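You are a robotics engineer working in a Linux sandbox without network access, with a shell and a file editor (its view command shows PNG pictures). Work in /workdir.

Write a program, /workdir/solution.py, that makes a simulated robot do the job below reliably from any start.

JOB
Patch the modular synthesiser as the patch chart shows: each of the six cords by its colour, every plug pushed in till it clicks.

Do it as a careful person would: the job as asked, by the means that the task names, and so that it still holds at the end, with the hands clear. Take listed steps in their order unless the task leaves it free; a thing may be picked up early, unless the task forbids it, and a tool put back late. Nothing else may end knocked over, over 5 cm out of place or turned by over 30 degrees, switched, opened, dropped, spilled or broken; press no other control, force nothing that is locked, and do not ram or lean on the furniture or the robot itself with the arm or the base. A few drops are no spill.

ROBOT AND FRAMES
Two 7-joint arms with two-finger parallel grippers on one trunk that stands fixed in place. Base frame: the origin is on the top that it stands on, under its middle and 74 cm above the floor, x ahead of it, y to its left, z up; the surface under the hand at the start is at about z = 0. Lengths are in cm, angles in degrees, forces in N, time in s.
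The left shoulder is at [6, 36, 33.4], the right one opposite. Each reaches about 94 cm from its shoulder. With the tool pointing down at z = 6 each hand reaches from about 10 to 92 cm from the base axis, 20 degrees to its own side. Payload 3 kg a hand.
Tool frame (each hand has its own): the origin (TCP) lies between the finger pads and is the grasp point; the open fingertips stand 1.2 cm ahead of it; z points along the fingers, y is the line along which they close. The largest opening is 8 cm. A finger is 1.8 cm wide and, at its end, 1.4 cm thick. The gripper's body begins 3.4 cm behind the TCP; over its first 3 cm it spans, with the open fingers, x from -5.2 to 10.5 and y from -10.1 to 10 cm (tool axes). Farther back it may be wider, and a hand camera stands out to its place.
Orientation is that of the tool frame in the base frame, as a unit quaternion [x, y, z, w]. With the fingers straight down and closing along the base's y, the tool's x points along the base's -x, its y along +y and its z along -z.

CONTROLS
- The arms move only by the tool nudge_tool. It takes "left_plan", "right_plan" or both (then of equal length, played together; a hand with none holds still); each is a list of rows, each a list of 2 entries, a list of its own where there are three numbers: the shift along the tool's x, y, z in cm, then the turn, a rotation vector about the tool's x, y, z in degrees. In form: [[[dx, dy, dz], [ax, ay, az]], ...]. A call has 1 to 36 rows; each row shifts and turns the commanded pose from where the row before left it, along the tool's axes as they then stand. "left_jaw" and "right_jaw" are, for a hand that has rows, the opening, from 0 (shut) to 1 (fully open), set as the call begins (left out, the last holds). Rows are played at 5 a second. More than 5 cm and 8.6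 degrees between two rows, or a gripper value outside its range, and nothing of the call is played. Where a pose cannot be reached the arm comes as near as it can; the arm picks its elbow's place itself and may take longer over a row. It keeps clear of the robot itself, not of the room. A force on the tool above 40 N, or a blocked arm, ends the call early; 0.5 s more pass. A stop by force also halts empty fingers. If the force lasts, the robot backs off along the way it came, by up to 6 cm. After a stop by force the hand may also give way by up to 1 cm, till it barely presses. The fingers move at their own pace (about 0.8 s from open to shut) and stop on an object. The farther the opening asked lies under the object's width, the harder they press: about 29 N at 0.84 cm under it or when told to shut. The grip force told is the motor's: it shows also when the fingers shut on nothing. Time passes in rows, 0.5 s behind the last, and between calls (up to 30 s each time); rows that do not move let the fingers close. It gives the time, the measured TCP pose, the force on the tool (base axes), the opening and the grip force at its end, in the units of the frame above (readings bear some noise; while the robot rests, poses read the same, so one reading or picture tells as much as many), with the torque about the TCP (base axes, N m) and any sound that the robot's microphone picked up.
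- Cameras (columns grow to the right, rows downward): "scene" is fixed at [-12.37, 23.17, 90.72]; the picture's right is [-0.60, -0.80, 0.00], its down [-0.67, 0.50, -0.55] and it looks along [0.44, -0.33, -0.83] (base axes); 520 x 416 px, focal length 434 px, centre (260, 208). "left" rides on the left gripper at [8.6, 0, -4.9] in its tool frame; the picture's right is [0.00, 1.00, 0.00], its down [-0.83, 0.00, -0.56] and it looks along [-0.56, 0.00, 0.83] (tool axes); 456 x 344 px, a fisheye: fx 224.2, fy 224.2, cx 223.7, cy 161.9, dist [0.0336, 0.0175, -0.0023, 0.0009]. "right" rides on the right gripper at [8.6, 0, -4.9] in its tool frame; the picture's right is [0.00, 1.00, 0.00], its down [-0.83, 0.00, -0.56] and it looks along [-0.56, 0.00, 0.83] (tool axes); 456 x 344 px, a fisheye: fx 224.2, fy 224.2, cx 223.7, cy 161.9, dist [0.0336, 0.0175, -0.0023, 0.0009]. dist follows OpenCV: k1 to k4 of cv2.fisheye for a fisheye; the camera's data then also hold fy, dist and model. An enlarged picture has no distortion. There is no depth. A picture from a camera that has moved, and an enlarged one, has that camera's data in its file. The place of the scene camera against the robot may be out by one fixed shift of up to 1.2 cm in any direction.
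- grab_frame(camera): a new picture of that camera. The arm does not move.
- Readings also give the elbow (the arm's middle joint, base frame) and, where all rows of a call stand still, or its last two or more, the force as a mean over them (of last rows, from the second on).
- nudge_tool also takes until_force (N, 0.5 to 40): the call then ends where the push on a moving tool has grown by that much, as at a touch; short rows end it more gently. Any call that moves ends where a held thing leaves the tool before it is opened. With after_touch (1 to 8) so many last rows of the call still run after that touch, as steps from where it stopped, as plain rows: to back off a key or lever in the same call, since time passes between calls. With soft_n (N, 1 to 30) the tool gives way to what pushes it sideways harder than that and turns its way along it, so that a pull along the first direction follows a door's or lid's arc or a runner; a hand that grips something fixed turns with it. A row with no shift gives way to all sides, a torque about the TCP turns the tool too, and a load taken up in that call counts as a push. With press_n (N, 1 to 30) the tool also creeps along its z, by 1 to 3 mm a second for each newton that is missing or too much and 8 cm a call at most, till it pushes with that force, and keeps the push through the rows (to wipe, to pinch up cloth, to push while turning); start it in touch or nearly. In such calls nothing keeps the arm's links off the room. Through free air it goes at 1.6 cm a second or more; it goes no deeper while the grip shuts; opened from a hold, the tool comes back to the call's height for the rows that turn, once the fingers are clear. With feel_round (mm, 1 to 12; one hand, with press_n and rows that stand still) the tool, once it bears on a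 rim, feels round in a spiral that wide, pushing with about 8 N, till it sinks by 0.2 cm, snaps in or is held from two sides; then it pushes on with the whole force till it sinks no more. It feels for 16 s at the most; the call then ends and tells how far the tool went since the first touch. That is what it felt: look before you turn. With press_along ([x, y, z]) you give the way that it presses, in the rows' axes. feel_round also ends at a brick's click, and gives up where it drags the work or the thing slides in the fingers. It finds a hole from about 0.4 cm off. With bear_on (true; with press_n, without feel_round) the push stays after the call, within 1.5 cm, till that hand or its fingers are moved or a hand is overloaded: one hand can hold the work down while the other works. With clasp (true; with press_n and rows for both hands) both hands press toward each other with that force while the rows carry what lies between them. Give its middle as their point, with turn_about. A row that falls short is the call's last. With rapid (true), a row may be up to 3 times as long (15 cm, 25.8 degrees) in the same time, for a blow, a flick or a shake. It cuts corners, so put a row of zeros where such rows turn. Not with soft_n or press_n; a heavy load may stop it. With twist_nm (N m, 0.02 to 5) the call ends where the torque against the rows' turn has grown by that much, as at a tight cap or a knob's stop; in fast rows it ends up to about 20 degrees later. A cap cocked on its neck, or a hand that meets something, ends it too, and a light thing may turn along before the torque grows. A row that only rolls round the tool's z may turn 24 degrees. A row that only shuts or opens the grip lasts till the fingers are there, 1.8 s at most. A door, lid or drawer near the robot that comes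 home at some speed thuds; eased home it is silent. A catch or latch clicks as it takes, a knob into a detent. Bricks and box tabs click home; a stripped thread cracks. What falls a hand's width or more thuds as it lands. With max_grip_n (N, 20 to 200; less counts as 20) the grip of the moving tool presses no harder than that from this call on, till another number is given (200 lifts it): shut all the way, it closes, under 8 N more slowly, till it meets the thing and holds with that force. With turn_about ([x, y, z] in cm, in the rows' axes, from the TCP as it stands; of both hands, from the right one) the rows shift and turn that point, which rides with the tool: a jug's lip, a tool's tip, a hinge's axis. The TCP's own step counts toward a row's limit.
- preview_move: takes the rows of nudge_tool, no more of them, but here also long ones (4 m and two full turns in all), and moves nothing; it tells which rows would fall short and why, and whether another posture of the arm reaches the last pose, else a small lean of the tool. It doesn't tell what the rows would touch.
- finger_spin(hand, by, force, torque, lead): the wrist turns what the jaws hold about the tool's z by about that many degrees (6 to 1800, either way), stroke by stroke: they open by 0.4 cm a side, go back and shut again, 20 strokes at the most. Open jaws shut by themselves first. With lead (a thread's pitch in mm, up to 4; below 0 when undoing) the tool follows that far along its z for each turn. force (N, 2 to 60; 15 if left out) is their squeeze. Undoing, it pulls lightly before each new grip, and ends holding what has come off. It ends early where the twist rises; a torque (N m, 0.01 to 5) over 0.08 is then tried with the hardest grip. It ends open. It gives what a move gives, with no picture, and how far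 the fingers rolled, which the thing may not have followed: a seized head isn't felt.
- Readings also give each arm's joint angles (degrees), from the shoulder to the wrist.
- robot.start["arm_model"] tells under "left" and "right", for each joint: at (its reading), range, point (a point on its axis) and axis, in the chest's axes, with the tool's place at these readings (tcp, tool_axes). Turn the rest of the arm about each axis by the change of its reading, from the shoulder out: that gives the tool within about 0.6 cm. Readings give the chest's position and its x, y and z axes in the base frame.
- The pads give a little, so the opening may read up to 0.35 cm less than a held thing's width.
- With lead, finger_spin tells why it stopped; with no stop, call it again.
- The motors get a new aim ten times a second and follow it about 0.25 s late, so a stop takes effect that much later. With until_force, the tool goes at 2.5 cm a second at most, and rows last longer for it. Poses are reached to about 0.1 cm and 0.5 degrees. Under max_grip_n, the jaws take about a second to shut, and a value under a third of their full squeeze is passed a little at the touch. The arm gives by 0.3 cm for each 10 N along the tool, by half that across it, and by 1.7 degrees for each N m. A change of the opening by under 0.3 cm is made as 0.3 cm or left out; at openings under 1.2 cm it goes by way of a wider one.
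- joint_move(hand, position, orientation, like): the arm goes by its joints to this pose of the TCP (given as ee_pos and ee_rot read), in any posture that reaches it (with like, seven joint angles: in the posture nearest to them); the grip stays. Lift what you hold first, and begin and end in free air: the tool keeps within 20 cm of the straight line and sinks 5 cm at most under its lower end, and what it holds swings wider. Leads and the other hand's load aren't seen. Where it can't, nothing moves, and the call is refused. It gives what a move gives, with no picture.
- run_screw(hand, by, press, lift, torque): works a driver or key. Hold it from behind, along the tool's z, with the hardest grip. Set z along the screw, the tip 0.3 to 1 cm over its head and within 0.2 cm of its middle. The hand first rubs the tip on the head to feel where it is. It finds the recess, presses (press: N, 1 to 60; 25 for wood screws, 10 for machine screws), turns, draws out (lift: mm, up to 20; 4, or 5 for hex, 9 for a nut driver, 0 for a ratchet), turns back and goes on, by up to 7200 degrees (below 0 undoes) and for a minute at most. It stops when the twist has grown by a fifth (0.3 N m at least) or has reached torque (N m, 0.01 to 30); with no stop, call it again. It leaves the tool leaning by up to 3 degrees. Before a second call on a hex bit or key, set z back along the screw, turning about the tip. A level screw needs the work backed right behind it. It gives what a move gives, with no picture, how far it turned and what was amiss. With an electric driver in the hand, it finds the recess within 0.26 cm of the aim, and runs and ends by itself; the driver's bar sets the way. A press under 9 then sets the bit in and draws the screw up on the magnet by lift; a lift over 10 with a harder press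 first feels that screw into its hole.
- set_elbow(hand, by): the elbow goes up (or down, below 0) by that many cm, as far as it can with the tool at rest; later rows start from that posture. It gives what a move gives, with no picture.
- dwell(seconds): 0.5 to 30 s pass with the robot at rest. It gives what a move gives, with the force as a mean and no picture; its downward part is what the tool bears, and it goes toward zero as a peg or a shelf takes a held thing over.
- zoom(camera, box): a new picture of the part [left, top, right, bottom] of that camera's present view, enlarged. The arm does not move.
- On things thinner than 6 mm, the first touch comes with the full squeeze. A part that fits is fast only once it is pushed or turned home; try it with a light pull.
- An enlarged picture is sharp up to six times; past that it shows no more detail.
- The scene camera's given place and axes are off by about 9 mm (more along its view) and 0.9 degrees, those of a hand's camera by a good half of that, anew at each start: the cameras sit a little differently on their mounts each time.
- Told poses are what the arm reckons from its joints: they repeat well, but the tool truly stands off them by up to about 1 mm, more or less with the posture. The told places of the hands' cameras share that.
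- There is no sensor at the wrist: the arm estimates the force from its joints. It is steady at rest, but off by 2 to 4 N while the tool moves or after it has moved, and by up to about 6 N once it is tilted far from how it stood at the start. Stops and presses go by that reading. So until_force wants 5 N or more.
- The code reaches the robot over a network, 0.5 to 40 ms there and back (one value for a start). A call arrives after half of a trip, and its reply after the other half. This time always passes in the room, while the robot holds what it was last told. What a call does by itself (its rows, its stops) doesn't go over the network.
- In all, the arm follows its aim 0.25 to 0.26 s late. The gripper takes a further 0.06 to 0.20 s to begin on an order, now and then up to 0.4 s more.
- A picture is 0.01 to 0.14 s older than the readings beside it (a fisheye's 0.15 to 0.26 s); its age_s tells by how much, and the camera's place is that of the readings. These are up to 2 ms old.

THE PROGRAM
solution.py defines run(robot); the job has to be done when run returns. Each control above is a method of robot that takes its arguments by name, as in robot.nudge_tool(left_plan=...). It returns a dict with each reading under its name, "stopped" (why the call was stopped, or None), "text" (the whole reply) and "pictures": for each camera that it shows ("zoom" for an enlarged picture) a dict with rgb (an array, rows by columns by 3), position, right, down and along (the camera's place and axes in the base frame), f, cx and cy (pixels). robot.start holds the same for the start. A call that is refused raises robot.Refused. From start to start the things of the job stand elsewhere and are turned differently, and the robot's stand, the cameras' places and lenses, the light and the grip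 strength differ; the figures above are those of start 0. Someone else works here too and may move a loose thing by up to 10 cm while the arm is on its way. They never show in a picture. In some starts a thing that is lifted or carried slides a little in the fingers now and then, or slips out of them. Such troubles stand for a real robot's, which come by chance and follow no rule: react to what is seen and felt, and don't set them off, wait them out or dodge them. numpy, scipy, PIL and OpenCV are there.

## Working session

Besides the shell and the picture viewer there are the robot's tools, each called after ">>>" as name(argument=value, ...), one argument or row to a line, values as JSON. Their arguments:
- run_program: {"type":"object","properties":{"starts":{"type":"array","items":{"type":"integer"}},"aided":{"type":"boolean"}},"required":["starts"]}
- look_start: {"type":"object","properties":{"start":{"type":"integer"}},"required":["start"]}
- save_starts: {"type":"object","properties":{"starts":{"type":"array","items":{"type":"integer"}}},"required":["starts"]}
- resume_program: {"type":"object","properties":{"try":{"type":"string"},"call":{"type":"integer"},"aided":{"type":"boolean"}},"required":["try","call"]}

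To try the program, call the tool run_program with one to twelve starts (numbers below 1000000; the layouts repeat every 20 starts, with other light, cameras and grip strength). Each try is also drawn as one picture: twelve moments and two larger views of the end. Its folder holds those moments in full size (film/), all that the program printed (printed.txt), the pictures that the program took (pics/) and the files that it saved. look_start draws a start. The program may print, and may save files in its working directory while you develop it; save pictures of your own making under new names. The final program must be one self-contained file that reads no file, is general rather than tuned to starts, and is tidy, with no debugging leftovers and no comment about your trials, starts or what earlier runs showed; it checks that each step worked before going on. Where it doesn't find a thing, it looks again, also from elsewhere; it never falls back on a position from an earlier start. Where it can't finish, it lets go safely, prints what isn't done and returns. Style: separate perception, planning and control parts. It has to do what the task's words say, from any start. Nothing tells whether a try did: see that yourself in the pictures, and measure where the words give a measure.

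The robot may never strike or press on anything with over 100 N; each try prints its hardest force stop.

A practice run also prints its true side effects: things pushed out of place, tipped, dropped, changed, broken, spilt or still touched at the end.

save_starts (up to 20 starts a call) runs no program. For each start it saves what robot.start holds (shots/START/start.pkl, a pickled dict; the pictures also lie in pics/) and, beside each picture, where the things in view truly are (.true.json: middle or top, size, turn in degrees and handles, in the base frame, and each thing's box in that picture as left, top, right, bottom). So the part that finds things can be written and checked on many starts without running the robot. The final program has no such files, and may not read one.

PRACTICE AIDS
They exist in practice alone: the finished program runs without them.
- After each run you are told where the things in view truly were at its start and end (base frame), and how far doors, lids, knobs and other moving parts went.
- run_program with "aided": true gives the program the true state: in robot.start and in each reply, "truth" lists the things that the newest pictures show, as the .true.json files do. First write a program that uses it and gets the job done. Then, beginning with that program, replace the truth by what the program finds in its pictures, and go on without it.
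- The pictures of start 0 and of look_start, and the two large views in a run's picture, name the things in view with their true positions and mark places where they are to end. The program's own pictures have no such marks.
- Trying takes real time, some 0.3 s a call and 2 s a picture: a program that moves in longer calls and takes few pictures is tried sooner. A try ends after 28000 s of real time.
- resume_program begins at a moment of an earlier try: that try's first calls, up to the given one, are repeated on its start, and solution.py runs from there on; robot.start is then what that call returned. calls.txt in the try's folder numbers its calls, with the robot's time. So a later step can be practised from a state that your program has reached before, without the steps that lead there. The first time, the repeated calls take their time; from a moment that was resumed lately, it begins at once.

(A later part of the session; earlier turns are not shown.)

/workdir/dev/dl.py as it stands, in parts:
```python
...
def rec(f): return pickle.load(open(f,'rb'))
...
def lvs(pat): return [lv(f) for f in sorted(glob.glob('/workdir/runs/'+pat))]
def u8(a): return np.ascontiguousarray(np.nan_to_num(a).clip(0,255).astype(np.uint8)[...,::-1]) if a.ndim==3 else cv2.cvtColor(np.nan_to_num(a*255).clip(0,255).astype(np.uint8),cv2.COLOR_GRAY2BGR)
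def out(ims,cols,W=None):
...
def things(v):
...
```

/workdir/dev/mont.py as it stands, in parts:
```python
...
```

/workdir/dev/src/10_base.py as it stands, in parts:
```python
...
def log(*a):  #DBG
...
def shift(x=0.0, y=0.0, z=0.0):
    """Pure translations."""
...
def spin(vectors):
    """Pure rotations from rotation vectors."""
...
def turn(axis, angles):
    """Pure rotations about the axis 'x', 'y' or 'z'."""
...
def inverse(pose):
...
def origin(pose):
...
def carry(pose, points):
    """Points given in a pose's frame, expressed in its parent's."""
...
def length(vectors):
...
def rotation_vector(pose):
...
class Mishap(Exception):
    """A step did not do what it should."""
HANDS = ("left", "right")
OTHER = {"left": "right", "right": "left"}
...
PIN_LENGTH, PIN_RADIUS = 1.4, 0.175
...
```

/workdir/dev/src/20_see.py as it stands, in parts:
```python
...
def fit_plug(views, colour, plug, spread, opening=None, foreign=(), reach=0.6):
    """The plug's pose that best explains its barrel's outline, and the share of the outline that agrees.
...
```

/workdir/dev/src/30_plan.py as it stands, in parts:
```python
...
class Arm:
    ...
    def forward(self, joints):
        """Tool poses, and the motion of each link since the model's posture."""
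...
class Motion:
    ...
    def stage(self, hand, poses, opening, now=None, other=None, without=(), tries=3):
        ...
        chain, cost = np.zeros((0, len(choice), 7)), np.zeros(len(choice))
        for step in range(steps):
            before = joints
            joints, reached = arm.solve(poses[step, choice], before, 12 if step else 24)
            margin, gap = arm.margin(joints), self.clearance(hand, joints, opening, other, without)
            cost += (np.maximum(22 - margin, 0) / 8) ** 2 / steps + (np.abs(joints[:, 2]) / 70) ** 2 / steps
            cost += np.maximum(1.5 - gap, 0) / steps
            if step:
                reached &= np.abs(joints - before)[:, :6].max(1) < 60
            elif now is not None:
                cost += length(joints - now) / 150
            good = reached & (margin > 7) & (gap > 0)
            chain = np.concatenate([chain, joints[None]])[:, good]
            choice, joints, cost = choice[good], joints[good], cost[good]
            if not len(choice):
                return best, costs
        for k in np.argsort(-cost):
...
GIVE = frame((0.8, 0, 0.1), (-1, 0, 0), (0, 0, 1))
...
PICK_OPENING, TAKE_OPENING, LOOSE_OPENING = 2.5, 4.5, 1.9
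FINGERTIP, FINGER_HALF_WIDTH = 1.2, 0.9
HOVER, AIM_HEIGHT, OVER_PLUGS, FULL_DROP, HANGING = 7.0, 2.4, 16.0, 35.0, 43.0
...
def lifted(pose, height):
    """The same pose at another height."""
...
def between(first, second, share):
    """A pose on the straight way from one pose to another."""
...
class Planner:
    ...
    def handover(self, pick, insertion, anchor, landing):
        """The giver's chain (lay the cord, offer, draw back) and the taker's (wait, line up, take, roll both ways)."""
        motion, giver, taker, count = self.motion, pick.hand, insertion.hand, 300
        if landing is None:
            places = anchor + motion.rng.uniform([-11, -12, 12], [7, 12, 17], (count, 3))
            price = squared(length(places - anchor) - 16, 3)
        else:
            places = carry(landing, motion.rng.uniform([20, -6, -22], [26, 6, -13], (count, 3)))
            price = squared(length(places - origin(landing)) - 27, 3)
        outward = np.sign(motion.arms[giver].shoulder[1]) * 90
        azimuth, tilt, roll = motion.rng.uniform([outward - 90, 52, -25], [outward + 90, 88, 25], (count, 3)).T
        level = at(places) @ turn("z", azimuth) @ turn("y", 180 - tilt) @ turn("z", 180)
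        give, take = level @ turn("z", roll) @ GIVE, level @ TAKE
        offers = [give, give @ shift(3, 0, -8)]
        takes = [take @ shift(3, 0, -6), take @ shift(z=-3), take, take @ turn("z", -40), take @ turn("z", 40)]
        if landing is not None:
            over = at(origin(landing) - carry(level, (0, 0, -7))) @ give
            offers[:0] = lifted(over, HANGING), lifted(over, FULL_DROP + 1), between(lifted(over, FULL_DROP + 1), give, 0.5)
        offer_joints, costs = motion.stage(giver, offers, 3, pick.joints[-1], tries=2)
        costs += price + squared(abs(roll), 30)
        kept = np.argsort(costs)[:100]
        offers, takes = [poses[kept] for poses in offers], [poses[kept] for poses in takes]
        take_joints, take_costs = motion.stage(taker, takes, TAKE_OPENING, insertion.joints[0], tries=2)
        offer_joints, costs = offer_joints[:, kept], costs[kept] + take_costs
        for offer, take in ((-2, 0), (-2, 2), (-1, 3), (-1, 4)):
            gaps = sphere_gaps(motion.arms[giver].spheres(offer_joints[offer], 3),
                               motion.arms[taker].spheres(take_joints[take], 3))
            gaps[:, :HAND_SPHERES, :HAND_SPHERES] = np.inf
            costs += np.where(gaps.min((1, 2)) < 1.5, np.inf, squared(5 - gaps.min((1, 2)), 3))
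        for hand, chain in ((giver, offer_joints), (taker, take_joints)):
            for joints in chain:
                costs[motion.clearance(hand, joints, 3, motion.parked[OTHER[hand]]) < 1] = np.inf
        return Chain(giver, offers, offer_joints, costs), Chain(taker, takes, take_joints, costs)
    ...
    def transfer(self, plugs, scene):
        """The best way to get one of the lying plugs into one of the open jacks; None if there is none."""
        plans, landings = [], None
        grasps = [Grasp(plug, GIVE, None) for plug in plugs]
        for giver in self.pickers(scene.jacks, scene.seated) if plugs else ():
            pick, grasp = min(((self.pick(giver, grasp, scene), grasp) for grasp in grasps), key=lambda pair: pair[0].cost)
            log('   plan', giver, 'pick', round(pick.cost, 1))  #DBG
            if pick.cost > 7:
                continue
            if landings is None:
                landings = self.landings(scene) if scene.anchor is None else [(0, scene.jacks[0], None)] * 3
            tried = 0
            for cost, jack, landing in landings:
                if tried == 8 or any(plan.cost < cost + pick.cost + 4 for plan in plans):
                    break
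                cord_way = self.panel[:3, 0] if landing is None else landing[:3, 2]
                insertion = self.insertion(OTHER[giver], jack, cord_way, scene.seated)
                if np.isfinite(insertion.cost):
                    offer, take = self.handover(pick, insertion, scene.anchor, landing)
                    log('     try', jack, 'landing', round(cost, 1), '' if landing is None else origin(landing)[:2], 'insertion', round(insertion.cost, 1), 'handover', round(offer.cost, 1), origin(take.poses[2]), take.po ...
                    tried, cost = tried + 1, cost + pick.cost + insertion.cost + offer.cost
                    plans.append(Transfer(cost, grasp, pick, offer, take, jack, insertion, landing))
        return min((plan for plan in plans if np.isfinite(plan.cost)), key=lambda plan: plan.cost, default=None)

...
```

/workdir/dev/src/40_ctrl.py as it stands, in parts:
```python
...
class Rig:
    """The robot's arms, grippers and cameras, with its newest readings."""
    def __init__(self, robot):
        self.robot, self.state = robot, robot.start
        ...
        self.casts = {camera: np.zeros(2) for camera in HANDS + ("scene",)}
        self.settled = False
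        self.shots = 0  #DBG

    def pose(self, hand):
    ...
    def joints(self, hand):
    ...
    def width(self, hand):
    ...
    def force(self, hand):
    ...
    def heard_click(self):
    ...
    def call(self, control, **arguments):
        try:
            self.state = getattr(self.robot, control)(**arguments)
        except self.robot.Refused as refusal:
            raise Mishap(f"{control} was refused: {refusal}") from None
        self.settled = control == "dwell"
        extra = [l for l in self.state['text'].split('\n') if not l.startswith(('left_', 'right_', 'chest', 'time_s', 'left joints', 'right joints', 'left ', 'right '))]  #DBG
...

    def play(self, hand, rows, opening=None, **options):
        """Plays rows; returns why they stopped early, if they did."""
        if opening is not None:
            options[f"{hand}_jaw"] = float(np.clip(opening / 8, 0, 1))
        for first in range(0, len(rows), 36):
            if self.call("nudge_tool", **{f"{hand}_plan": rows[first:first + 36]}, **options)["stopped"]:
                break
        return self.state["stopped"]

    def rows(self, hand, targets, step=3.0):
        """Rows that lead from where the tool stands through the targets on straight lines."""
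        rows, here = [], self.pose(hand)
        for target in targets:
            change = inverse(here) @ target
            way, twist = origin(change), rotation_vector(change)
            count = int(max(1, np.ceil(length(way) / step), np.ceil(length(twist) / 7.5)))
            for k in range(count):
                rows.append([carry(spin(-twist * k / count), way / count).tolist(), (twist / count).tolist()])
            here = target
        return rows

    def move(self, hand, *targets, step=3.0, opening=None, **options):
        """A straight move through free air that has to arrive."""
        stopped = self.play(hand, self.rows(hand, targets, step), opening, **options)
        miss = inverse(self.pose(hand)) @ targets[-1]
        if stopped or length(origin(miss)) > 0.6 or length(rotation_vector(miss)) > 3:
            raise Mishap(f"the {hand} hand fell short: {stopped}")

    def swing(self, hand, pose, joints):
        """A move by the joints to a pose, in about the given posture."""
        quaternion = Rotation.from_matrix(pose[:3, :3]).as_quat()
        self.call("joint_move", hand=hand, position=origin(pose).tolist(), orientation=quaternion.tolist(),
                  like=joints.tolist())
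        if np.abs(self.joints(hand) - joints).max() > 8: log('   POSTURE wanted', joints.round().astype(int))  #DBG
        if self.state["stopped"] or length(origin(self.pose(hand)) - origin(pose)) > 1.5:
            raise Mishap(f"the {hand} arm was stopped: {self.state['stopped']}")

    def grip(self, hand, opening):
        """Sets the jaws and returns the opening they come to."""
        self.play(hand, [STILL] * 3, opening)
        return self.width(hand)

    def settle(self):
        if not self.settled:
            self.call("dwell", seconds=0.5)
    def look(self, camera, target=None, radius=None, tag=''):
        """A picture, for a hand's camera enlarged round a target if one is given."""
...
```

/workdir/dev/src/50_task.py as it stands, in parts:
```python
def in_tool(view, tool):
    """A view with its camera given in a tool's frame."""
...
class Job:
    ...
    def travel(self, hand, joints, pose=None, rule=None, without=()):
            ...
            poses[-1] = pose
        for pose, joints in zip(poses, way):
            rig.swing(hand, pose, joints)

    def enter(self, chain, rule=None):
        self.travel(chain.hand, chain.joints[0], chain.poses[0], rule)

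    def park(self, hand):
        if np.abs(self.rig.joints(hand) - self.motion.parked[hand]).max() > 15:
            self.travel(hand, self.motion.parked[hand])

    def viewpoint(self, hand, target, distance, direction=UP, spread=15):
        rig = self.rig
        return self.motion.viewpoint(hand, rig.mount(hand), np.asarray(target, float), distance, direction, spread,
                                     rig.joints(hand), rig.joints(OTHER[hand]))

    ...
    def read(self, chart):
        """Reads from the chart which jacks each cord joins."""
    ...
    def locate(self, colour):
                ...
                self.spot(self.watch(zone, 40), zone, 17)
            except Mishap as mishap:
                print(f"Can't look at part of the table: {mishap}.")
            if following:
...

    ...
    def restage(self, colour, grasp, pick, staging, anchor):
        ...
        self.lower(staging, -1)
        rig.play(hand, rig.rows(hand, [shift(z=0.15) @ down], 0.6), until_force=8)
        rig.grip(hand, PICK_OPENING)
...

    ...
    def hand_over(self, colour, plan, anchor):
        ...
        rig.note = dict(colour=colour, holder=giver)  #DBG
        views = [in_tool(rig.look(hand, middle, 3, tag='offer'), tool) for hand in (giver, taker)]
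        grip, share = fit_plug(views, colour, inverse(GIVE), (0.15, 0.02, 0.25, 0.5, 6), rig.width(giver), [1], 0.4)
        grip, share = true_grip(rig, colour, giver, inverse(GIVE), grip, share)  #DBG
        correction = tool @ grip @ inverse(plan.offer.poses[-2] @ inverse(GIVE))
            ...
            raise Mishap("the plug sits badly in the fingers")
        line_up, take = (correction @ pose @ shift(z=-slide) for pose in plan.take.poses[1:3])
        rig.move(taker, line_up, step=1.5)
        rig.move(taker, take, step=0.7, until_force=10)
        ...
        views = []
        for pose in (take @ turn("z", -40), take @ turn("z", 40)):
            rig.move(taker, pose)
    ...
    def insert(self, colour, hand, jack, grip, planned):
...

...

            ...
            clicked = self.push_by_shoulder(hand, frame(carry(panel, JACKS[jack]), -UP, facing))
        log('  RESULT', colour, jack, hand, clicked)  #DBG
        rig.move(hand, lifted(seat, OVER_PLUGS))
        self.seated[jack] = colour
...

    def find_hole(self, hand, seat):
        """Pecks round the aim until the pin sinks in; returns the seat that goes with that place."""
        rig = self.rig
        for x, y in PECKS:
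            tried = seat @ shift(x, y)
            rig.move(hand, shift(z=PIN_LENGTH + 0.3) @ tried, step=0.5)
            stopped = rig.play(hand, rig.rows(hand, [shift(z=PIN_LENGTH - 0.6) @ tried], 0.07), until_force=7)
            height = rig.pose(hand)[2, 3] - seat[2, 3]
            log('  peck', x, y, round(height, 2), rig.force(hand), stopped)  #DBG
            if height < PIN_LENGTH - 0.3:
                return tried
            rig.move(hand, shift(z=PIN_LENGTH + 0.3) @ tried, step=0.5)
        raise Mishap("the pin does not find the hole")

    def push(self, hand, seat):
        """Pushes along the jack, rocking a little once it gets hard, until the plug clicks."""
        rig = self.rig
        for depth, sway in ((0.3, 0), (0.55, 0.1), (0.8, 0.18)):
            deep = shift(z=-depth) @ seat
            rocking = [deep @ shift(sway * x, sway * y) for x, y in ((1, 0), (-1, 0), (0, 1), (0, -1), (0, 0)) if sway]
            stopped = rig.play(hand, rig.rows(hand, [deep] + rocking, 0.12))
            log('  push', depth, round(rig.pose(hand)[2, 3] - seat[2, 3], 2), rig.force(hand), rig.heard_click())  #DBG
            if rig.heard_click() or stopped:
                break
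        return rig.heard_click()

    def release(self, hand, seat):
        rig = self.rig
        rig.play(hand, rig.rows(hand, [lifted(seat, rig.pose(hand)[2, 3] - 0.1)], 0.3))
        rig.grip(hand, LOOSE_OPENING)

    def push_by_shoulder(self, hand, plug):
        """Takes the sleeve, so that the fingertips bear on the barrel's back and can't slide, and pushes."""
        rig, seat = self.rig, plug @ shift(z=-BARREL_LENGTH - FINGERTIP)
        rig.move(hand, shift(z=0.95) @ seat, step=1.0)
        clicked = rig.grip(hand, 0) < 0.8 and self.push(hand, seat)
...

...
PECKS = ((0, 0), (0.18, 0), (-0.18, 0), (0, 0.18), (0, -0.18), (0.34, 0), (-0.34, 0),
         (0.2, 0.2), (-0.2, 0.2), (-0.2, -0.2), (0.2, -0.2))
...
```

```bash
cd /workdir
cat > dev/ed.py <<'E'
B,S,P,C,T=['/workdir/dev/src/'+x for x in ('10_base.py','20_see.py','30_plan.py','40_ctrl.py','50_task.py')]
def sub(f,a,b,n=1):
    s=open(f).read(); assert a in s,(f,a); open(f,'w').write(s.replace(a,b) if n==0 else s.replace(a,b,n))
def cut(f,a,b,new):
    "replace from marker a up to (not including) marker b"
    s=open(f).read(); i=s.index(a); j=s.index(b,i+1) if b else len(s); open(f,'w').write(s[:i]+new+s[j:])
E
cd dev; python3 - <<'E'
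from ed import *
cut(C,"    def play(self","    def swing(",'''    def play(self, hand, rows, opening=None, **options):
        """Plays rows; returns why they stopped early, if they did."""
        if opening is not None:
            options[f"{hand}_jaw"] = float(np.clip(opening / 8, 0, 1))
        for first in range(0, len(rows), 36):
            if self.call("nudge_tool", **{f"{hand}_plan": rows[first:first + 36]}, **options)["stopped"]:
                break
        return self.state["stopped"]

    def go(self, hand, *targets, step=3.0, loaded=False, **options):
        """Leads the tool through targets on straight lines; returns why it stopped early, if it did.

        A `loaded` arm gives, so then the way starts from where the tool was last sent, not from where it stands.
        """
        rows, here = [], self.aims[hand] if loaded else self.pose(hand)
        for target in targets:
            change = inverse(here) @ target
            way, twist = origin(change), rotation_vector(change)
            count = int(max(1, np.ceil(length(way) / step), np.ceil(length(twist) / 7.5)))
            rows += [[carry(spin(-twist * k / count), way / count).tolist(), (twist / count).tolist()] for k in range(count)]
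            here = target
        stopped = self.play(hand, rows, **options)
        self.aims[hand] = self.pose(hand) if stopped else here
        return stopped

    def move(self, hand, *targets, **options):
        """A straight move through free air that has to arrive."""
        for _ in range(2):
            stopped = self.go(hand, *targets, **options)
            miss = inverse(self.pose(hand)) @ targets[-1]
            if not stopped and length(origin(miss)) < 0.4 and length(rotation_vector(miss)) < 2.5:
                return
            if stopped or length(origin(miss)) > 2.5:
                break
            log('   MISS', origin(miss), rotation_vector(miss))  #DBG
            targets, options["loaded"] = targets[-1:], False
        raise Mishap(f"the {hand} hand fell short ({stopped or 'out of reach'})")

''')
cut(C,"    def swing(","    def grip(",'''    def swing(self, hand, pose, joints):
        """A move by the joints to a pose, in about the given posture; False if the robot refuses it."""
        quaternion = Rotation.from_matrix(pose[:3, :3]).as_quat()
        try:
            self.call("joint_move", hand=hand, position=origin(pose).tolist(), orientation=quaternion.tolist(),
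                      like=joints.tolist())
        except self.robot.Refused as refusal:  #DBG
            log('   REFUSED', hand, origin(pose), pose[:3, 2], joints.round(1).tolist(), 'from', self.joints(hand).tolist(), 'other', self.joints(OTHER[hand]).tolist(), refusal); return False  #DBG
        except self.robot.Refused:
            return False
        if np.abs(self.joints(hand) - joints).max() > 8: log('   POSTURE wanted', joints.round().astype(int))  #DBG
        if self.state["stopped"] or length(origin(self.pose(hand)) - origin(pose)) > 1.5:
            raise Mishap(f"the {hand} arm was stopped ({self.state['stopped']})")
        return True

''')
cut(C,"        try:\n            self.state = getattr","        self.settled = control","        self.state = getattr(self.robot, control)(**arguments)\n")
sub(C,"        self.settled = False\n","        self.aims = {hand: self.pose(hand) for hand in HANDS}\n        self.settled = False\n")
sub(T,'''        for pose, joints in zip(poses, way):
            rig.swing(hand, pose, joints)
''','''        for pose, joints in zip(poses, way):
            self.swing(hand, pose, joints)

    def swing(self, hand, pose, joints, halvings=3):
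        """A joint move; one that the robot refuses is halved, and its last bit is made on a straight line."""
        rig = self.rig
        if rig.swing(hand, pose, joints):
            return
        if not halvings:
            return rig.move(hand, pose, step=2.0)
        middle = (rig.joints(hand) + joints) / 2
        self.swing(hand, self.motion.arms[hand].forward(middle[None])[0][0], middle, halvings - 1)
        self.swing(hand, pose, joints, halvings - 1)
''')
sub(T,"rig.play(hand, rig.rows(hand, [shift(z=0.15) @ down], 0.6), until_force=8)","rig.go(hand, shift(z=0.15) @ down, step=0.6, until_force=8)")
cut(T,"    def find_hole(","    def push_by_shoulder",'''    def find_hole(self, hand, seat):
        """Pecks round the aim until the pin sinks in; returns the seat that goes with that place."""
        rig = self.rig
        for x, y in PECKS:
            tried = seat @ shift(x, y)
            rig.move(hand, shift(z=PIN_LENGTH + 0.3) @ tried, step=0.5)
            stopped = rig.go(hand, shift(z=PIN_LENGTH - 0.75) @ tried, step=0.1, until_force=8)
            height = rig.pose(hand)[2, 3] - seat[2, 3]
            log('  peck', x, y, round(height, 2), rig.force(hand), stopped)  #DBG
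            if height < PIN_LENGTH - 0.3:
                return tried
            rig.go(hand, shift(z=PIN_LENGTH + 0.3) @ tried, step=0.5, loaded=True)
        raise Mishap("the pin does not find the hole")

    def push(self, hand, seat):
        """Pushes along the jack, rocking a little once it gets hard, until the plug clicks."""
        rig = self.rig
        for depth, sway in ((0.4, 0), (0.8, 0.06), (1.15, 0.12), (1.45, 0.2)):
            deep = shift(z=-depth) @ seat
            rocking = [deep @ shift(sway * x, sway * y) for x, y in ((1, 0), (-1, 0), (0, 1), (0, -1), (0, 0)) if sway]
            stopped = rig.go(hand, deep, *rocking, step=0.14, loaded=True)
            log('  push', depth, round(rig.pose(hand)[2, 3] - seat[2, 3], 2), rig.force(hand), rig.heard_click())  #DBG
            if rig.heard_click() or stopped:
                break
        return rig.heard_click()

    def release(self, hand, seat):
        """Takes the load off and opens the jaws a little."""
        rig = self.rig
        rig.go(hand, lifted(seat, rig.pose(hand)[2, 3] - 0.1), step=0.3, loaded=True)
        rig.grip(hand, LOOSE_OPENING)

''')
# rolled offer views
sub(P,"takes = [take @ shift(3, 0, -6), take @ shift(z=-3), take, take @ turn(\"z\", -40), take @ turn(\"z\", 40)]",
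 "wait = take @ shift(3, 0, -6)\n        takes = [wait @ turn(\"z\", -ROLL), wait @ turn(\"z\", ROLL), take @ shift(z=-3), take,\n                 take @ turn(\"z\", -ROLL), take @ turn(\"z\", ROLL)]")
sub(P,"((-2, 0), (-2, 2), (-1, 3), (-1, 4))","((-2, 0), (-2, 1), (-2, 3), (-1, 4), (-1, 5))")
sub(P,"(wait, line up, take, roll both ways)","(look from both sides, line up, take, roll both ways)")
sub(P,"origin(take.poses[2]), take.poses[2][:3, 2]","origin(take.poses[3]), take.poses[3][:3, 2]")
sub(P,"FINGERTIP, FINGER_HALF_WIDTH","ROLL = 42.0\nFINGERTIP, FINGER_HALF_WIDTH")
sub(P,"reached &= np.abs(joints - before)[:, :6].max(1) < 60","reached &= np.abs(joints - before)[:, :6].max(1) < 60")
sub(T,'''        views = [in_tool(rig.look(hand, middle, 3, tag='offer'), tool) for hand in (giver, taker)]
        grip, share = fit_plug(views, colour, inverse(GIVE), (0.15, 0.02, 0.25, 0.5, 6), rig.width(giver), [1], 0.4)
''','''        views = [in_tool(rig.look(taker, middle, 3, tag='offer'), tool)]
        rig.move(taker, plan.take.poses[1])
        views += [in_tool(rig.look(hand, middle, 3, tag='offer'), tool) for hand in (taker, giver)]
        grip, share = fit_plug(views, colour, inverse(GIVE), (0.15, 0.02, 0.25, 0.5, 6), rig.width(giver), [0, 1], 0.4)
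''')
sub(T,"plan.take.poses[1:3])\n        rig.move(taker, line_up, step=1.5)","plan.take.poses[2:4])\n        rig.move(taker, between(*plan.take.poses[:2], 0.5), line_up, step=1.5)")
sub(T,'(take @ turn("z", -40), take @ turn("z", 40))','(take @ turn("z", -ROLL), take @ turn("z", ROLL))')
sub(T,"rig.move(hand, lifted(seat, OVER_PLUGS))","rig.move(hand, lifted(seat, OVER_PLUGS), loaded=True)")
sub(T,"        rig.move(hand, shift(z=0.95) @ seat, step=1.0)","        rig.move(hand, shift(z=0.95) @ seat, step=1.0, loaded=True)")
sub(T,'''    except Mishap as mishap:
        print(mishap)''','''    except (Mishap, robot.Refused) as mishap:
        print(mishap)''')
sub(T,"        log('  RESULT', colour, jack, hand, clicked)  #DBG\n","        log('  RESULT', colour, jack, hand, clicked, rig.state['time_s'])  #DBG\n")
E
cd ..; dev/build.sh; cd tmp/m; (python3 ../../dev/t2.py 0 0 2 &  python3 ../../dev/t2.py 0 7 5; wait)
```

```text
0 -16.0 (rc2,2) r7 r4 | (rb1,2) r4 r4 | (rb5,2) r3 r4 | (rb3,1) r3 r4 | r2 r4 | r7 r5 | sim 959 cpu 16
7 -6.0 (lc2,5) l5 r4 | (lb4,2) r4 r4 | r4 r4 | (rb1,2) l3 r3 | (lb1,3) r3 r4 | (rb1,1) r5 r4 | sim 977 cpu 16
5 -18.0 (rc1,1) r4 r4 | (rb2,1) r3 r4 | r3 r3 | (rb4,1) r4 r4 | (lb1,1) r3 r4 | (rb1,1) r5 r3 | sim 963 cpu 16
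2 13.0 (lb3,1) l5 r4 | (lb1,2) l3 l5 | (lc1,2) l4 l3 | (lb1,2) l4 l4 | (lc1,2) l3 l4 | (rb1,7) r3 l4 | sim 983 cpu 17
```

>>> run_program(
  starts=[20,22,25,27],
  aided=true,
)

```text
start 20: the program ran to its end; ended at 306 s after 192 calls; force stops 0; side effects: pc orange b is still touched; picture: runs/019_start20/film.png
truly, at the start (base frame, cm): red patch cord middle [12.3, 18.1, 0.2]; red patch plug middle [13.5, 7.2, 0.6], turned -163.0 degrees; red patch plug middle [17.3, 8.4, 0.6], turned -163.0 degrees; yellow patch cord middle [28.3, 24.0, 0.2]; yellow patch plug middle [26.6, 13.2, 0.6], turned 1.0 degrees; yellow patch plug middle [30.6, 13.2, 0.6], turned 1.0 degrees; blue patch cord middle [42.5, 25.3, 0.2]; blue patch plug middle [42.3, 14.3, 0.6], turned -171.0 degrees; blue patch plug middle [46.2, 14.9, 0.6], turned 9.0 degrees; green patch plug middle [18.1, -44.4, 0.6], turned 172.0 degrees; orange patch cord middle [26.2, -58.0, 0.2]; orange patch plug middle [23.8, -47.2, 0.6], turned 2.0 degrees; orange patch plug middle [27.8, -47.1, 0.6], turned 2.0 degrees; purple patch cord middle [36.6, -54.1, 0.2]; purple patch plug middle [39.9, -43.6, 0.6], turned -28.0 degrees; purple patch plug middle [43.4, -45.4, 0.6], turned -28.0 degrees
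truly, at the end (base frame, cm): red patch cord middle [12.3, 18.1, 0.2]; red patch plug middle [13.5, 7.2, 0.6], turned -163.0 degrees; red patch plug middle [17.3, 8.4, 0.6], turned -163.0 degrees; yellow patch cord middle [28.3, 24.0, 0.2]; yellow patch plug middle [26.6, 13.2, 0.6], turned 1.0 degrees; yellow patch plug middle [30.6, 13.2, 0.6], turned 1.0 degrees; blue patch cord middle [42.5, 25.3, 0.2]; blue patch plug middle [42.3, 14.3, 0.6], turned -171.0 degrees; blue patch plug middle [46.2, 14.9, 0.6], turned 9.0 degrees; green patch cord middle [38.3, -24.2, 7.9]; green patch plug middle [32.3, -25.5, 6.2], turned 50.0 degrees; green patch plug middle [32.3, -22.1, 6.2], turned -49.0 degrees; orange patch cord middle [41.4, -37.0, 12.0]; orange patch plug middle [42.1, -50.8, 0.9], turned -176.0 degrees; orange patch plug middle [39.7, -37.5, 23.4], turned 46.0 degrees; purple patch cord middle [36.2, -54.1, 0.2]
the plug sits badly in the fingers

start 22: the program ran to its end; ended at 199 s after 127 calls; force stops 0; side effects: none; picture: runs/019_start22/film.png
truly, at the start (base frame, cm): red patch cord middle [27.3, 44.2, 0.2]; red patch plug middle [20.5, 35.6, 0.6], turned 154.0 degrees; red patch plug middle [24.0, 33.7, 0.6], turned 154.0 degrees; yellow patch cord middle [32.0, 55.2, 0.3]; yellow patch plug middle [28.6, 44.7, 0.6], turned -43.0 degrees; yellow patch plug middle [32.5, 44.2, 0.6], turned -8.0 degrees; blue patch cord middle [49.5, 42.6, 0.2]; blue patch plug middle [47.3, 31.8, 0.6], turned 179.0 degrees; blue patch plug middle [51.3, 31.8, 0.6], turned -2.0 degrees; green patch cord middle [9.5, -18.6, 0.2]; green patch plug middle [14.2, -8.6, 0.6], turned -36.0 degrees; green patch plug middle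 [17.5, -11.0, 0.6], turned 144.0 degrees; orange patch cord middle [27.8, -24.3, 0.2]; orange patch plug middle [29.8, -13.5, 0.6], turned -22.0 degrees; orange patch plug middle [33.6, -15.0, 0.6], turned -21.0 degrees; purple patch cord middle [49.5, -20.9, 0.2]
truly, at the end (base frame, cm): red patch cord middle [27.3, 44.2, 0.2]; red patch plug middle [20.5, 35.6, 0.6], turned 154.0 degrees; red patch plug middle [24.0, 33.7, 0.6], turned 154.0 degrees; yellow patch cord middle [32.0, 55.2, 0.3]; yellow patch plug middle [28.6, 44.7, 0.6], turned -79.0 degrees; yellow patch plug middle [32.5, 44.2, 0.6], turned -8.0 degrees; blue patch cord middle [49.5, 42.6, 0.2]; blue patch plug middle [47.3, 31.8, 0.6], turned 179.0 degrees; blue patch plug middle [51.3, 31.8, 0.6], turned 179.0 degrees; green patch cord middle [34.4, -4.5, 6.5]; green patch plug middle [35.5, -18.1, 1.1], turned 134.0 degrees; green patch plug middle [32.3, 4.5, 6.2], turned -92.0 degrees; orange patch cord middle [27.6, -24.1, 0.2]; orange patch plug middle [29.8, -13.5, 0.6], turned 159.0 degrees; orange patch plug middle [32.2, -14.2, 0.6], turned -15.0 degrees; purple patch cord middle [49.5, -20.9, 0.2]
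the right hand fell short (stopped in row 5 (right hand): the force on the tool changed by as much as was asked; the commanded pose now lies on the row's line, as far along as the tool got)

start 25: the program ran to its end; ended at 405 s after 257 calls; force stops 2, the hardest at 41 N; side effects: pc purple a is still touched; picture: runs/019_start25/film.png
truly, at the start (base frame, cm): red patch cord middle [19.0, 19.0, 0.2]; red patch plug middle [18.2, 8.0, 0.6], turned -173.0 degrees; red patch plug middle [22.1, 8.5, 0.6], turned -174.0 degrees; yellow patch cord middle [26.5, 20.6, 0.2]; yellow patch plug middle [26.0, 9.6, 0.6], turned 8.0 degrees; yellow patch plug middle [29.9, 10.1, 0.6], turned 7.0 degrees; blue patch cord middle [46.2, 23.8, 0.2]; blue patch plug middle [46.6, 12.8, 0.6], turned -167.0 degrees; blue patch plug middle [50.5, 13.7, 0.6], turned 12.0 degrees; green patch cord middle [21.2, -52.5, 0.2]; green patch plug middle [12.9, -45.4, 0.6], turned 39.0 degrees; green patch plug middle [16.0, -42.8, 0.6], turned -140.0 degrees; orange patch cord middle [26.8, -54.9, 0.4]; orange patch plug middle [29.7, -44.3, 0.6], turned 157.0 degrees; orange patch plug middle [33.3, -46.0, 0.6], turned 155.0 degrees; purple patch cord middle [39.9, -59.6, 0.2]
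truly, at the end (base frame, cm): red patch cord middle [19.0, 19.0, 0.2]; red patch plug middle [18.2, 8.0, 0.6], turned -173.0 degrees; red patch plug middle [22.1, 8.5, 0.6], turned -174.0 degrees; yellow patch cord middle [26.5, 20.6, 0.2]; yellow patch plug middle [26.0, 9.6, 0.6], turned 8.0 degrees; yellow patch plug middle [29.9, 10.1, 0.6], turned 7.0 degrees; blue patch cord middle [45.9, 24.0, 0.2]; blue patch plug middle [45.3, 12.8, 0.6], turned -166.0 degrees; blue patch plug middle [50.0, 13.8, 0.6], turned 4.0 degrees; green patch cord middle [37.3, -26.3, 9.0]; green patch plug middle [32.3, -22.1, 6.2], turned 74.0 degrees; green patch plug middle [32.3, -25.5, 6.7], turned 133.0 degrees; orange patch cord middle [41.2, -35.8, 4.6]; orange patch plug middle [39.5, -48.9, 0.6], turned 151.0 degrees; orange patch plug middle [32.4, -32.3, 6.8], turned -24.0 degrees; purple patch cord middle [39.7, -59.6, 0.2]
the right hand fell short (stopped in row 5 (right hand): the force on the tool changed by as much as was asked; the commanded pose now lies on the row's line, as far along as the tool got)

start 27: the program ran to its end; ended at 65 s after 52 calls; force stops 0; side effects: none; picture: runs/019_start27/film.png
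truly, at the start (base frame, cm): red patch cord middle [22.9, 29.7, 0.2]; red patch plug middle [16.7, 20.6, 0.6], turned 157.0 degrees; red patch plug middle [20.4, 19.0, 0.6], turned 156.0 degrees; yellow patch cord middle [37.1, 33.1, 0.2]; yellow patch plug middle [30.3, 24.5, 0.6], turned -28.0 degrees; yellow patch plug middle [33.8, 22.6, 0.6], turned -29.0 degrees; blue patch cord middle [49.4, 26.8, 0.2]; blue patch plug middle [45.0, 16.7, 0.6], turned 167.0 degrees; blue patch plug middle [48.9, 15.8, 0.6], turned -14.0 degrees; green patch cord middle [26.9, -41.0, 0.4]; green patch plug middle [20.0, -32.6, 0.6], turned -151.0 degrees; green patch plug middle [23.5, -30.6, 0.6], turned -154.0 degrees; orange patch cord middle [29.4, -45.6, 0.6]; orange patch plug middle [30.1, -34.1, 0.6], turned -19.0 degrees; orange patch plug middle [33.9, -35.9, 0.6], turned -14.0 degrees; purple patch cord middle [35.4, -44.1, 0.2]
truly, at the end (base frame, cm): red patch cord middle [22.9, 29.7, 0.2]; red patch plug middle [16.7, 20.6, 0.6], turned 157.0 degrees; red patch plug middle [20.4, 19.0, 0.6], turned 156.0 degrees; yellow patch cord middle [37.1, 33.1, 0.2]; yellow patch plug middle [30.3, 24.5, 0.6], turned -28.0 degrees; yellow patch plug middle [33.8, 22.6, 0.6], turned -29.0 degrees; blue patch cord middle [49.4, 26.8, 0.2]; blue patch plug middle [45.0, 16.7, 0.6], turned 167.0 degrees; blue patch plug middle [48.9, 15.8, 0.6], turned -14.0 degrees; green patch cord middle [26.9, -41.0, 0.4]; green patch plug middle [20.0, -32.6, 0.6], turned -151.0 degrees; green patch plug middle [23.5, -30.6, 0.6], turned -154.0 degrees; orange patch cord middle [29.4, -45.6, 0.6]; orange patch plug middle [30.1, -34.1, 0.6], turned -19.0 degrees; orange patch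 plug middle [33.9, -35.9, 0.6], turned -14.0 degrees; purple patch cord middle [35.4, -44.1, 0.2]
the left hand fell short (out of reach)
```

```bash
cd /workdir; cat > dev/sm.sh <<'E'
#!/bin/bash
# sm.sh RUN [pattern]: short summary of logs
for d in /workdir/runs/$1_*; do echo "== ${d##*/}"; grep -E "${2:-TRUE|peck|push|RESULT|MISS|MISHAP|REFUSED|POSTURE|^PLAN|restage}" $d/log.txt | sed -E 's/np.float64//g; s/array//g; s/ +/ /g; s/([0-9]\.[0-9]{2})[0-9]+/\1/g; s/stopped in row[^;]*;.*/STOP/' | cut -c1-${3:-150}; done
E
chmod +x dev/sm.sh; dev/sm.sh 019 "TRUE|peck|push|RESULT|MISS|MISHAP|REFUSED|POSTURE" 260
```

```text
== 019_start20
 TRUE [-0.05 0. -0.03] pitch 0.5 y -0.02 | fit [-0.09 0.01 0.03] [0.33 1.77 0. ] 0.46
 TRUE [0.08 0. 0.02] pitch 1.2 y -0.07 | fit [ 0.07 0.01 -0.06] [ 0.35 0.8 -0. ] 0.69
 peck 0 0 0.86 [-1.3 1.7 6.8] None
 push 0.4 0.14 [-3.5 4. 14.3] False
 push 0.8 -0.05 [-4.2 6. 19.8] True
 RESULT green WOBBLE SINE left True 160.7
 POSTURE wanted [ 46 -4 5 144 126 43 75]
 TRUE [-0.07 0. -0.14] pitch -0.3 y 0.05 | fit [-0.02 -0. -0.02] [0.03 2.75 0. ] 0.55
 TRUE [ 0.14 0. -0.11] pitch 1.2 y -0.02 | fit [ 0.05 -0. -0.19] [0.07 0.28 0. ] 0.59
 peck 0 0 0.98 [ 0.1 -1.1 2.9] STOP
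 push 0.4 0.5 [-5.8 4.3 20.1] False
 push 0.8 0.05 [-4. 4.7 16.8] True
 RESULT green FILTER SWEEP left True 234.1
 TRUE [0. 0. 0.] pitch -13.3 y 0.06 | fit [-0.02 0.01 -0.05] [ -0.02 -12.2 0. ] 0.47
MISHAP the plug sits badly in the fingers
== 019_start22
 REFUSED left [49.72 42.31 43. ] [ 0. -0. -1.] [-55.4, -28.8, 39.0, 126.0, 18.0, 77.7, 97.1] from [-51.3, 9.8, 93.5, 94.0, -15.3, 110.6, -94.3] other [0.2, -45.0, -0.1, 114.9, 0.0, 105.1, 0.1] it found no way there; nothing moved
 REFUSED left [50.91 24.35 40.11] [-0.31 0.19 -0.93] [-53.3, -9.5, 66.2, 110.0, 1.4, 94.2, 1.4] from [-51.3, 9.8, 93.5, 94.0, -15.3, 110.6, -94.3] other [0.2, -45.0, -0.1, 114.9, 0.0, 105.1, 0.1] it found no way there; nothing moved
 REFUSED left [48.95 16.62 42.73] [-0.31 0.29 -0.9 ] [-52.3, 0.2, 79.9, 102.0, -7.0, 102.4, -46.5] from [-51.3, 9.8, 93.5, 94.0, -15.3, 110.6, -94.3] other [0.2, -45.0, -0.1, 114.9, 0.0, 105.1, 0.1] it found no way there; nothing moved
 TRUE [-0.1 0. 0.37] pitch -9.9 y 0.1 | fit [ 0.09 0. -0.01] [-0.02 -6.53 0. ] 0.31
 TRUE [0.11 0. 0.35] pitch -0.2 y 0.05 | fit [0.15 0. 0.34] [0.03 0.56 0. ] 0.77
 peck 0 0 1.38 [-0.2 0.3 -0.6] STOP
 peck 0.18 0 1.44 [-0.7 -0.3 -0.7] STOP
 peck -0.18 0 0.85 [0.6 1.6 2.7] None
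 push 0.4 0.09 [-0.5 -2.1 11.1] True
 RESULT green FILTER SWEEP right True 183.8
MISHAP the right hand fell short (STOP
== 019_start25
 TRUE [-0.07 0. 0.49] pitch -0.5 y 0.0 | fit [-0. -0. 0.04] [-0.02 0.35 0. ] 0.27
 TRUE [0.15 0. 0.39] pitch -0.1 y -0.01 | fit [ 0.14 -0.02 0.22] [ 0.01 0.71 -0. ] 0.68
 peck 0 0 0.8 [-2. -3.5 2.9] STOP
 push 0.4 0.64 [-3.6 4.3 18.1] False
 push 0.8 0.5 [-3.8 2.9 21.3] False
 push 1.15 0.26 [-3.1 3.2 23.2] False
 push 1.45 0.17 [-3.3 4.3 27.8] False
 push 0.4 1.02 [-5.1 3.6 21.5] False
 push 0.8 0.83 [-3.2 4.2 25.2] False
 push 1.15 0.77 [-4.1 7.3 30.2] False
 push 1.45 0.7 [-4.6 7.2 33.5] False
 RESULT green FILTER SWEEP left False 181.6
 TRUE [-0.01 0. -0.14] pitch 0.1 y 0.02 | fit [-0.04 -0. -0.01] [-0.04 0.66 0. ] 0.46
 TRUE [ 0.11 0. -0.05] pitch 0.2 y 0.06 | fit [ 0.11 -0.01 -0.2 ] [-0.08 0.17 0. ] 0.65
 peck 0 0 1.43 [-1.6 -0.6 1.7] STOP
 peck 0.18 0 0.79 [0.1 0.4 4.2] None
 push 0.4 0.06 [-1.9 5.6 10. ] True
 RESULT green WOBBLE SINE left True 256.4
 TRUE [-0.07 0. 0.08] pitch -3.1 y 0.01 | fit [-0.05 0. 0.02] [ 0.01 -0.96 0. ] 0.51
 TRUE [ 0.06 0. -0.03] pitch -0.8 y 0.06 | fit [ 0.03 0.01 -0.14] [-0.16 -0.05 0. ] 0.7
 REFUSED left [ 32.36 -32.29 16. ] [ 0. -0. -1.] [68.3, 43.4, 0.8, 79.7, -0.7, 57.0, 19.3] from [54.8, 34.1, 4.8, 96.8, 99.6, 42.1, 52.2] other [-38.8, -45.1, -0.6, 115.1, -0.4, 104.8, 0.6] it found no way there; nothing moved
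 REFUSED left [ 32.36 -32.29 16. ] [ 0. -0. -1.] [68.3, 43.4, 0.8, 79.7, -0.7, 57.0, 19.3] from [62.7, 38.7, 1.4, 88.2, 50.5, 49.9, 35.3] other [-38.8, -45.1, -0.6, 115.1, -0.4, 104.8, 0.5] it found no way there; nothing moved
 REFUSED left [ 32.36 -32.29 16. ] [ 0. -0. -1.] [68.3, 43.4, 0.8, 79.7, -0.7, 57.0, 19.3] from [64.4, 40.9, 2.6, 84.3, 24.0, 52.8, 27.8] other [-38.8, -45.1, -0.6, 115.1, -0.4, 104.8, 0.5] it found no way there; nothing moved
 REFUSED left [ 32.36 -32.29 16. ] [ 0. -0. -1.] [68.3, 43.4, 0.8, 79.7, -0.7, 57.0, 19.3] from [66.5, 42.2, 1.4, 81.8, 12.1, 55.2, 23.3] other [-38.8, -45.1, -0.6, 115.1, -0.4, 104.8, 0.5] it found no way there; nothing moved
 peck 0 0 0.92 [ 0. -0.4 1. ] STOP
 push 0.4 0.63 [-4.4 8.2 18.7] False
 push 0.8 0.61 [-4.8 9.5 25.2] False
 push 1.15 0.62 [-2.3 2.1 3.7] False
 push 0.4 0.85 [-2.1 4.9 19.5] False
 push 0.8 0.76 [-2.3 4.6 26.2] False
 push 1.15 0.74 [-3.3 7.6 31.4] False
 push 1.45 0.75 [-1.7 1.3 3.5] False
 RESULT orange AMPLIFIER INPUT left False 389.6
MISHAP the right hand fell short (STOP
== 019_start27
 REFUSED left [ 26.65 -37.5 8.2 ] [ 0. -0. -1.] [65.0, 58.6, 14.5, 66.1, -14.7, 57.1, -158.9] from [25.3, -9.6, 10.6, 101.9, -4.9, 86.6, -56.0] other [-38.3, -45.1, -0.8, 115.1, -0.6, 105.0, 0.8] it found no way there; nothing moved
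 REFUSED left [ 26.65 -37.5 8.2 ] [ 0. -0. -1.] [65.0, 58.6, 14.5, 66.1, -14.7, 57.1, -158.9] from [44.1, 24.4, 13.8, 84.3, -10.5, 71.7, -107.1] other [-38.3, -45.1, -0.7, 115.1, -0.6, 105.0, 0.8] it found no way there; nothing moved
 REFUSED left [ 26.65 -37.5 8.2 ] [ 0. -0. -1.] [65.0, 58.6, 14.5, 66.1, -14.7, 57.1, -158.9] from [53.6, 41.6, 15.5, 75.2, -13.9, 64.6, -132.4] other [-38.3, -45.1, -0.8, 115.1, -0.6, 105.0, 0.8] it found no way there; nothing moved
 REFUSED left [ 26.65 -37.5 8.2 ] [ 0. -0. -1.] [65.0, 58.6, 14.5, 66.1, -14.7, 57.1, -158.9] from [59.8, 50.0, 14.3, 70.5, -13.9, 61.1, -145.9] other [-38.3, -45.1, -0.8, 115.1, -0.6, 105.0, 0.8] it found no way there; nothing moved
MISHAP the left hand fell short (out of reach)
```

```bash
cd /workdir/dev; cat > t8.py <<'E'
from dl import *
V=lvs('01[89]_start2[025]/v*_pick_*')
ims=[]
for v in V:
    h=v.name.split('_')[-1]; tg=v.rec['target']
    T=[t for t in things(v) if t['name'].endswith('plug')]
    if not T: continue
    t=min(T,key=lambda t:length(np.array(t['centre'])-tg))
    if length(np.array(t['centre'])-tg)<2: print(v.name,t['name'][:6],t['centre'],t.get('tilt'))
V=[lvs('019_start22/v*_pick_*')[-1],lvs('019_start25/v*_pick_*')[-1],lvs('019_start20/v*_pick_*')[-1]]
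out([u8(v.rgb.astype(float)) for v in V],3)
E
python3 t8.py; cd ..; tail -7 runs/019_start22/log.txt | cut -c1-170;  tail -7 runs/019_start25/log.txt | cut -c1-170; tail -3 runs/019_start27/log.txt | cut -c1-300
```

```text
start20/v018_pick_right green  [35.0, -59.4, 0.6] 90
start22/v016_pick_left green  [17.5, -11.0, 0.6] 90
start22/v018_pick_right green  [39.1, -31.5, 0.7] 85
start25/v018_pick_right green  [36.2, -58.4, 0.7] 82
start20/v018_pick_right green  [29.6, -59.3, 0.6] 90
start20/v027_pick_right green  [47.4, -39.2, 0.6] 90
start20/v035_pick_right orange [28.1, -47.6, 0.6] 90
start20/v037_pick_right orange [32.7, -61.0, 0.9] 76
start22/v016_pick_left green  [17.5, -11.0, 0.6] 90
start22/v018_pick_left green  [38.2, 61.5, 0.8] 78
start22/v027_pick_right green  [35.5, -18.1, 1.1] 69
start25/v018_pick_right green  [33.6, -69.1, 0.6] 90
start25/v027_pick_right green  [44.1, -43.8, 0.6] 90
start25/v035_pick_right orange [33.3, -46.0, 0.6] 90
start25/v037_pick_right orange [32.9, 20.5, 0.7] 86
start25/v046_pick_right orange [39.5, -48.9, 0.6] 90
   shot v027_pick_right
   plug [ 34.99 -18.98   0.6 ] -112.0 1.27
   fit [ 0.01 -0.08 -0.43  1.79 -0.73  0.    0.    0.  ] good 0.73 60 sd [0.05 0.02 0.04 0.51 1.02]
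  pick green right None [ 35.23 -18.62   0.61] -110.7 vs planned [0.07 0.82 0.01]
   t=197.2 nudge_tool right p [ 35.15 -18.74   3.52] F [-1.1  0.2 -0.5] w 2.48 q [ 30  13   1 164   2   3 -40]  
   t=199.0 nudge_tool right p [ 35.21 -18.74   1.85] F [ 0.1  0.  -0.9] w 2.48 q [ 31  18   0 163   1  -1 -40] stopped in row 5 (right hand): the force on the tool change
MISHAP the right hand fell short (stopped in row 5 (right hand): the force on the tool changed by as much as was asked; the commanded pose now lies on the row's line, as 
   shot v046_pick_right
   plug [ 38.87 -49.8    0.6 ] -120.0 1.25
   fit [-0.02 -0.05  0.03 -0.16  0.35  0.    0.    0.  ] good 0.65 60 sd [0.05 0.01 0.04 0.57 1.38]
  pick orange right None [ 38.9  -49.85   0.58] -120.2 vs planned [ 0.03 -0.05 -0.02]
   t=403.6 nudge_tool right p [ 38.89 -49.85   3.6 ] F [-0.1  1.9  0.8] w 2.46 q [-23  14   0 162  -1   4 -82]  ['stops so far: 2, the hardest at 41 N']
   t=405.2 nudge_tool right p [ 39.02 -49.91   2.39] F [ 0.7 -0.4  2.2] w 2.46 q [-23  17   0 160  -1   2 -82] stopped in row 5 (right hand): the force on the tool change
MISHAP the right hand fell short (stopped in row 5 (right hand): the force on the tool changed by as much as was asked; the commanded pose now lies on the row's line, as 
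   REFUSED left [ 26.65 -37.5    8.2 ] [ 0. -0. -1.] [65.0, 58.6, 14.5, 66.1, -14.7, 57.1, -158.9] from [59.8, 50.0, 14.3, 70.5, -13.9, 61.1, -145.9] other [-38.3, -45.1, -0.8, 115.1, -0.6, 105.0, 0.8] it found no way there; nothing moved
   t=65.3 nudge_tool left p [ 28.55 -36.56  10.28] F [2.3 0.9 2.4] w 7.99 q [  36   82   74   64  -76   80 -136]  
MISHAP the left hand fell short (out of reach)
```

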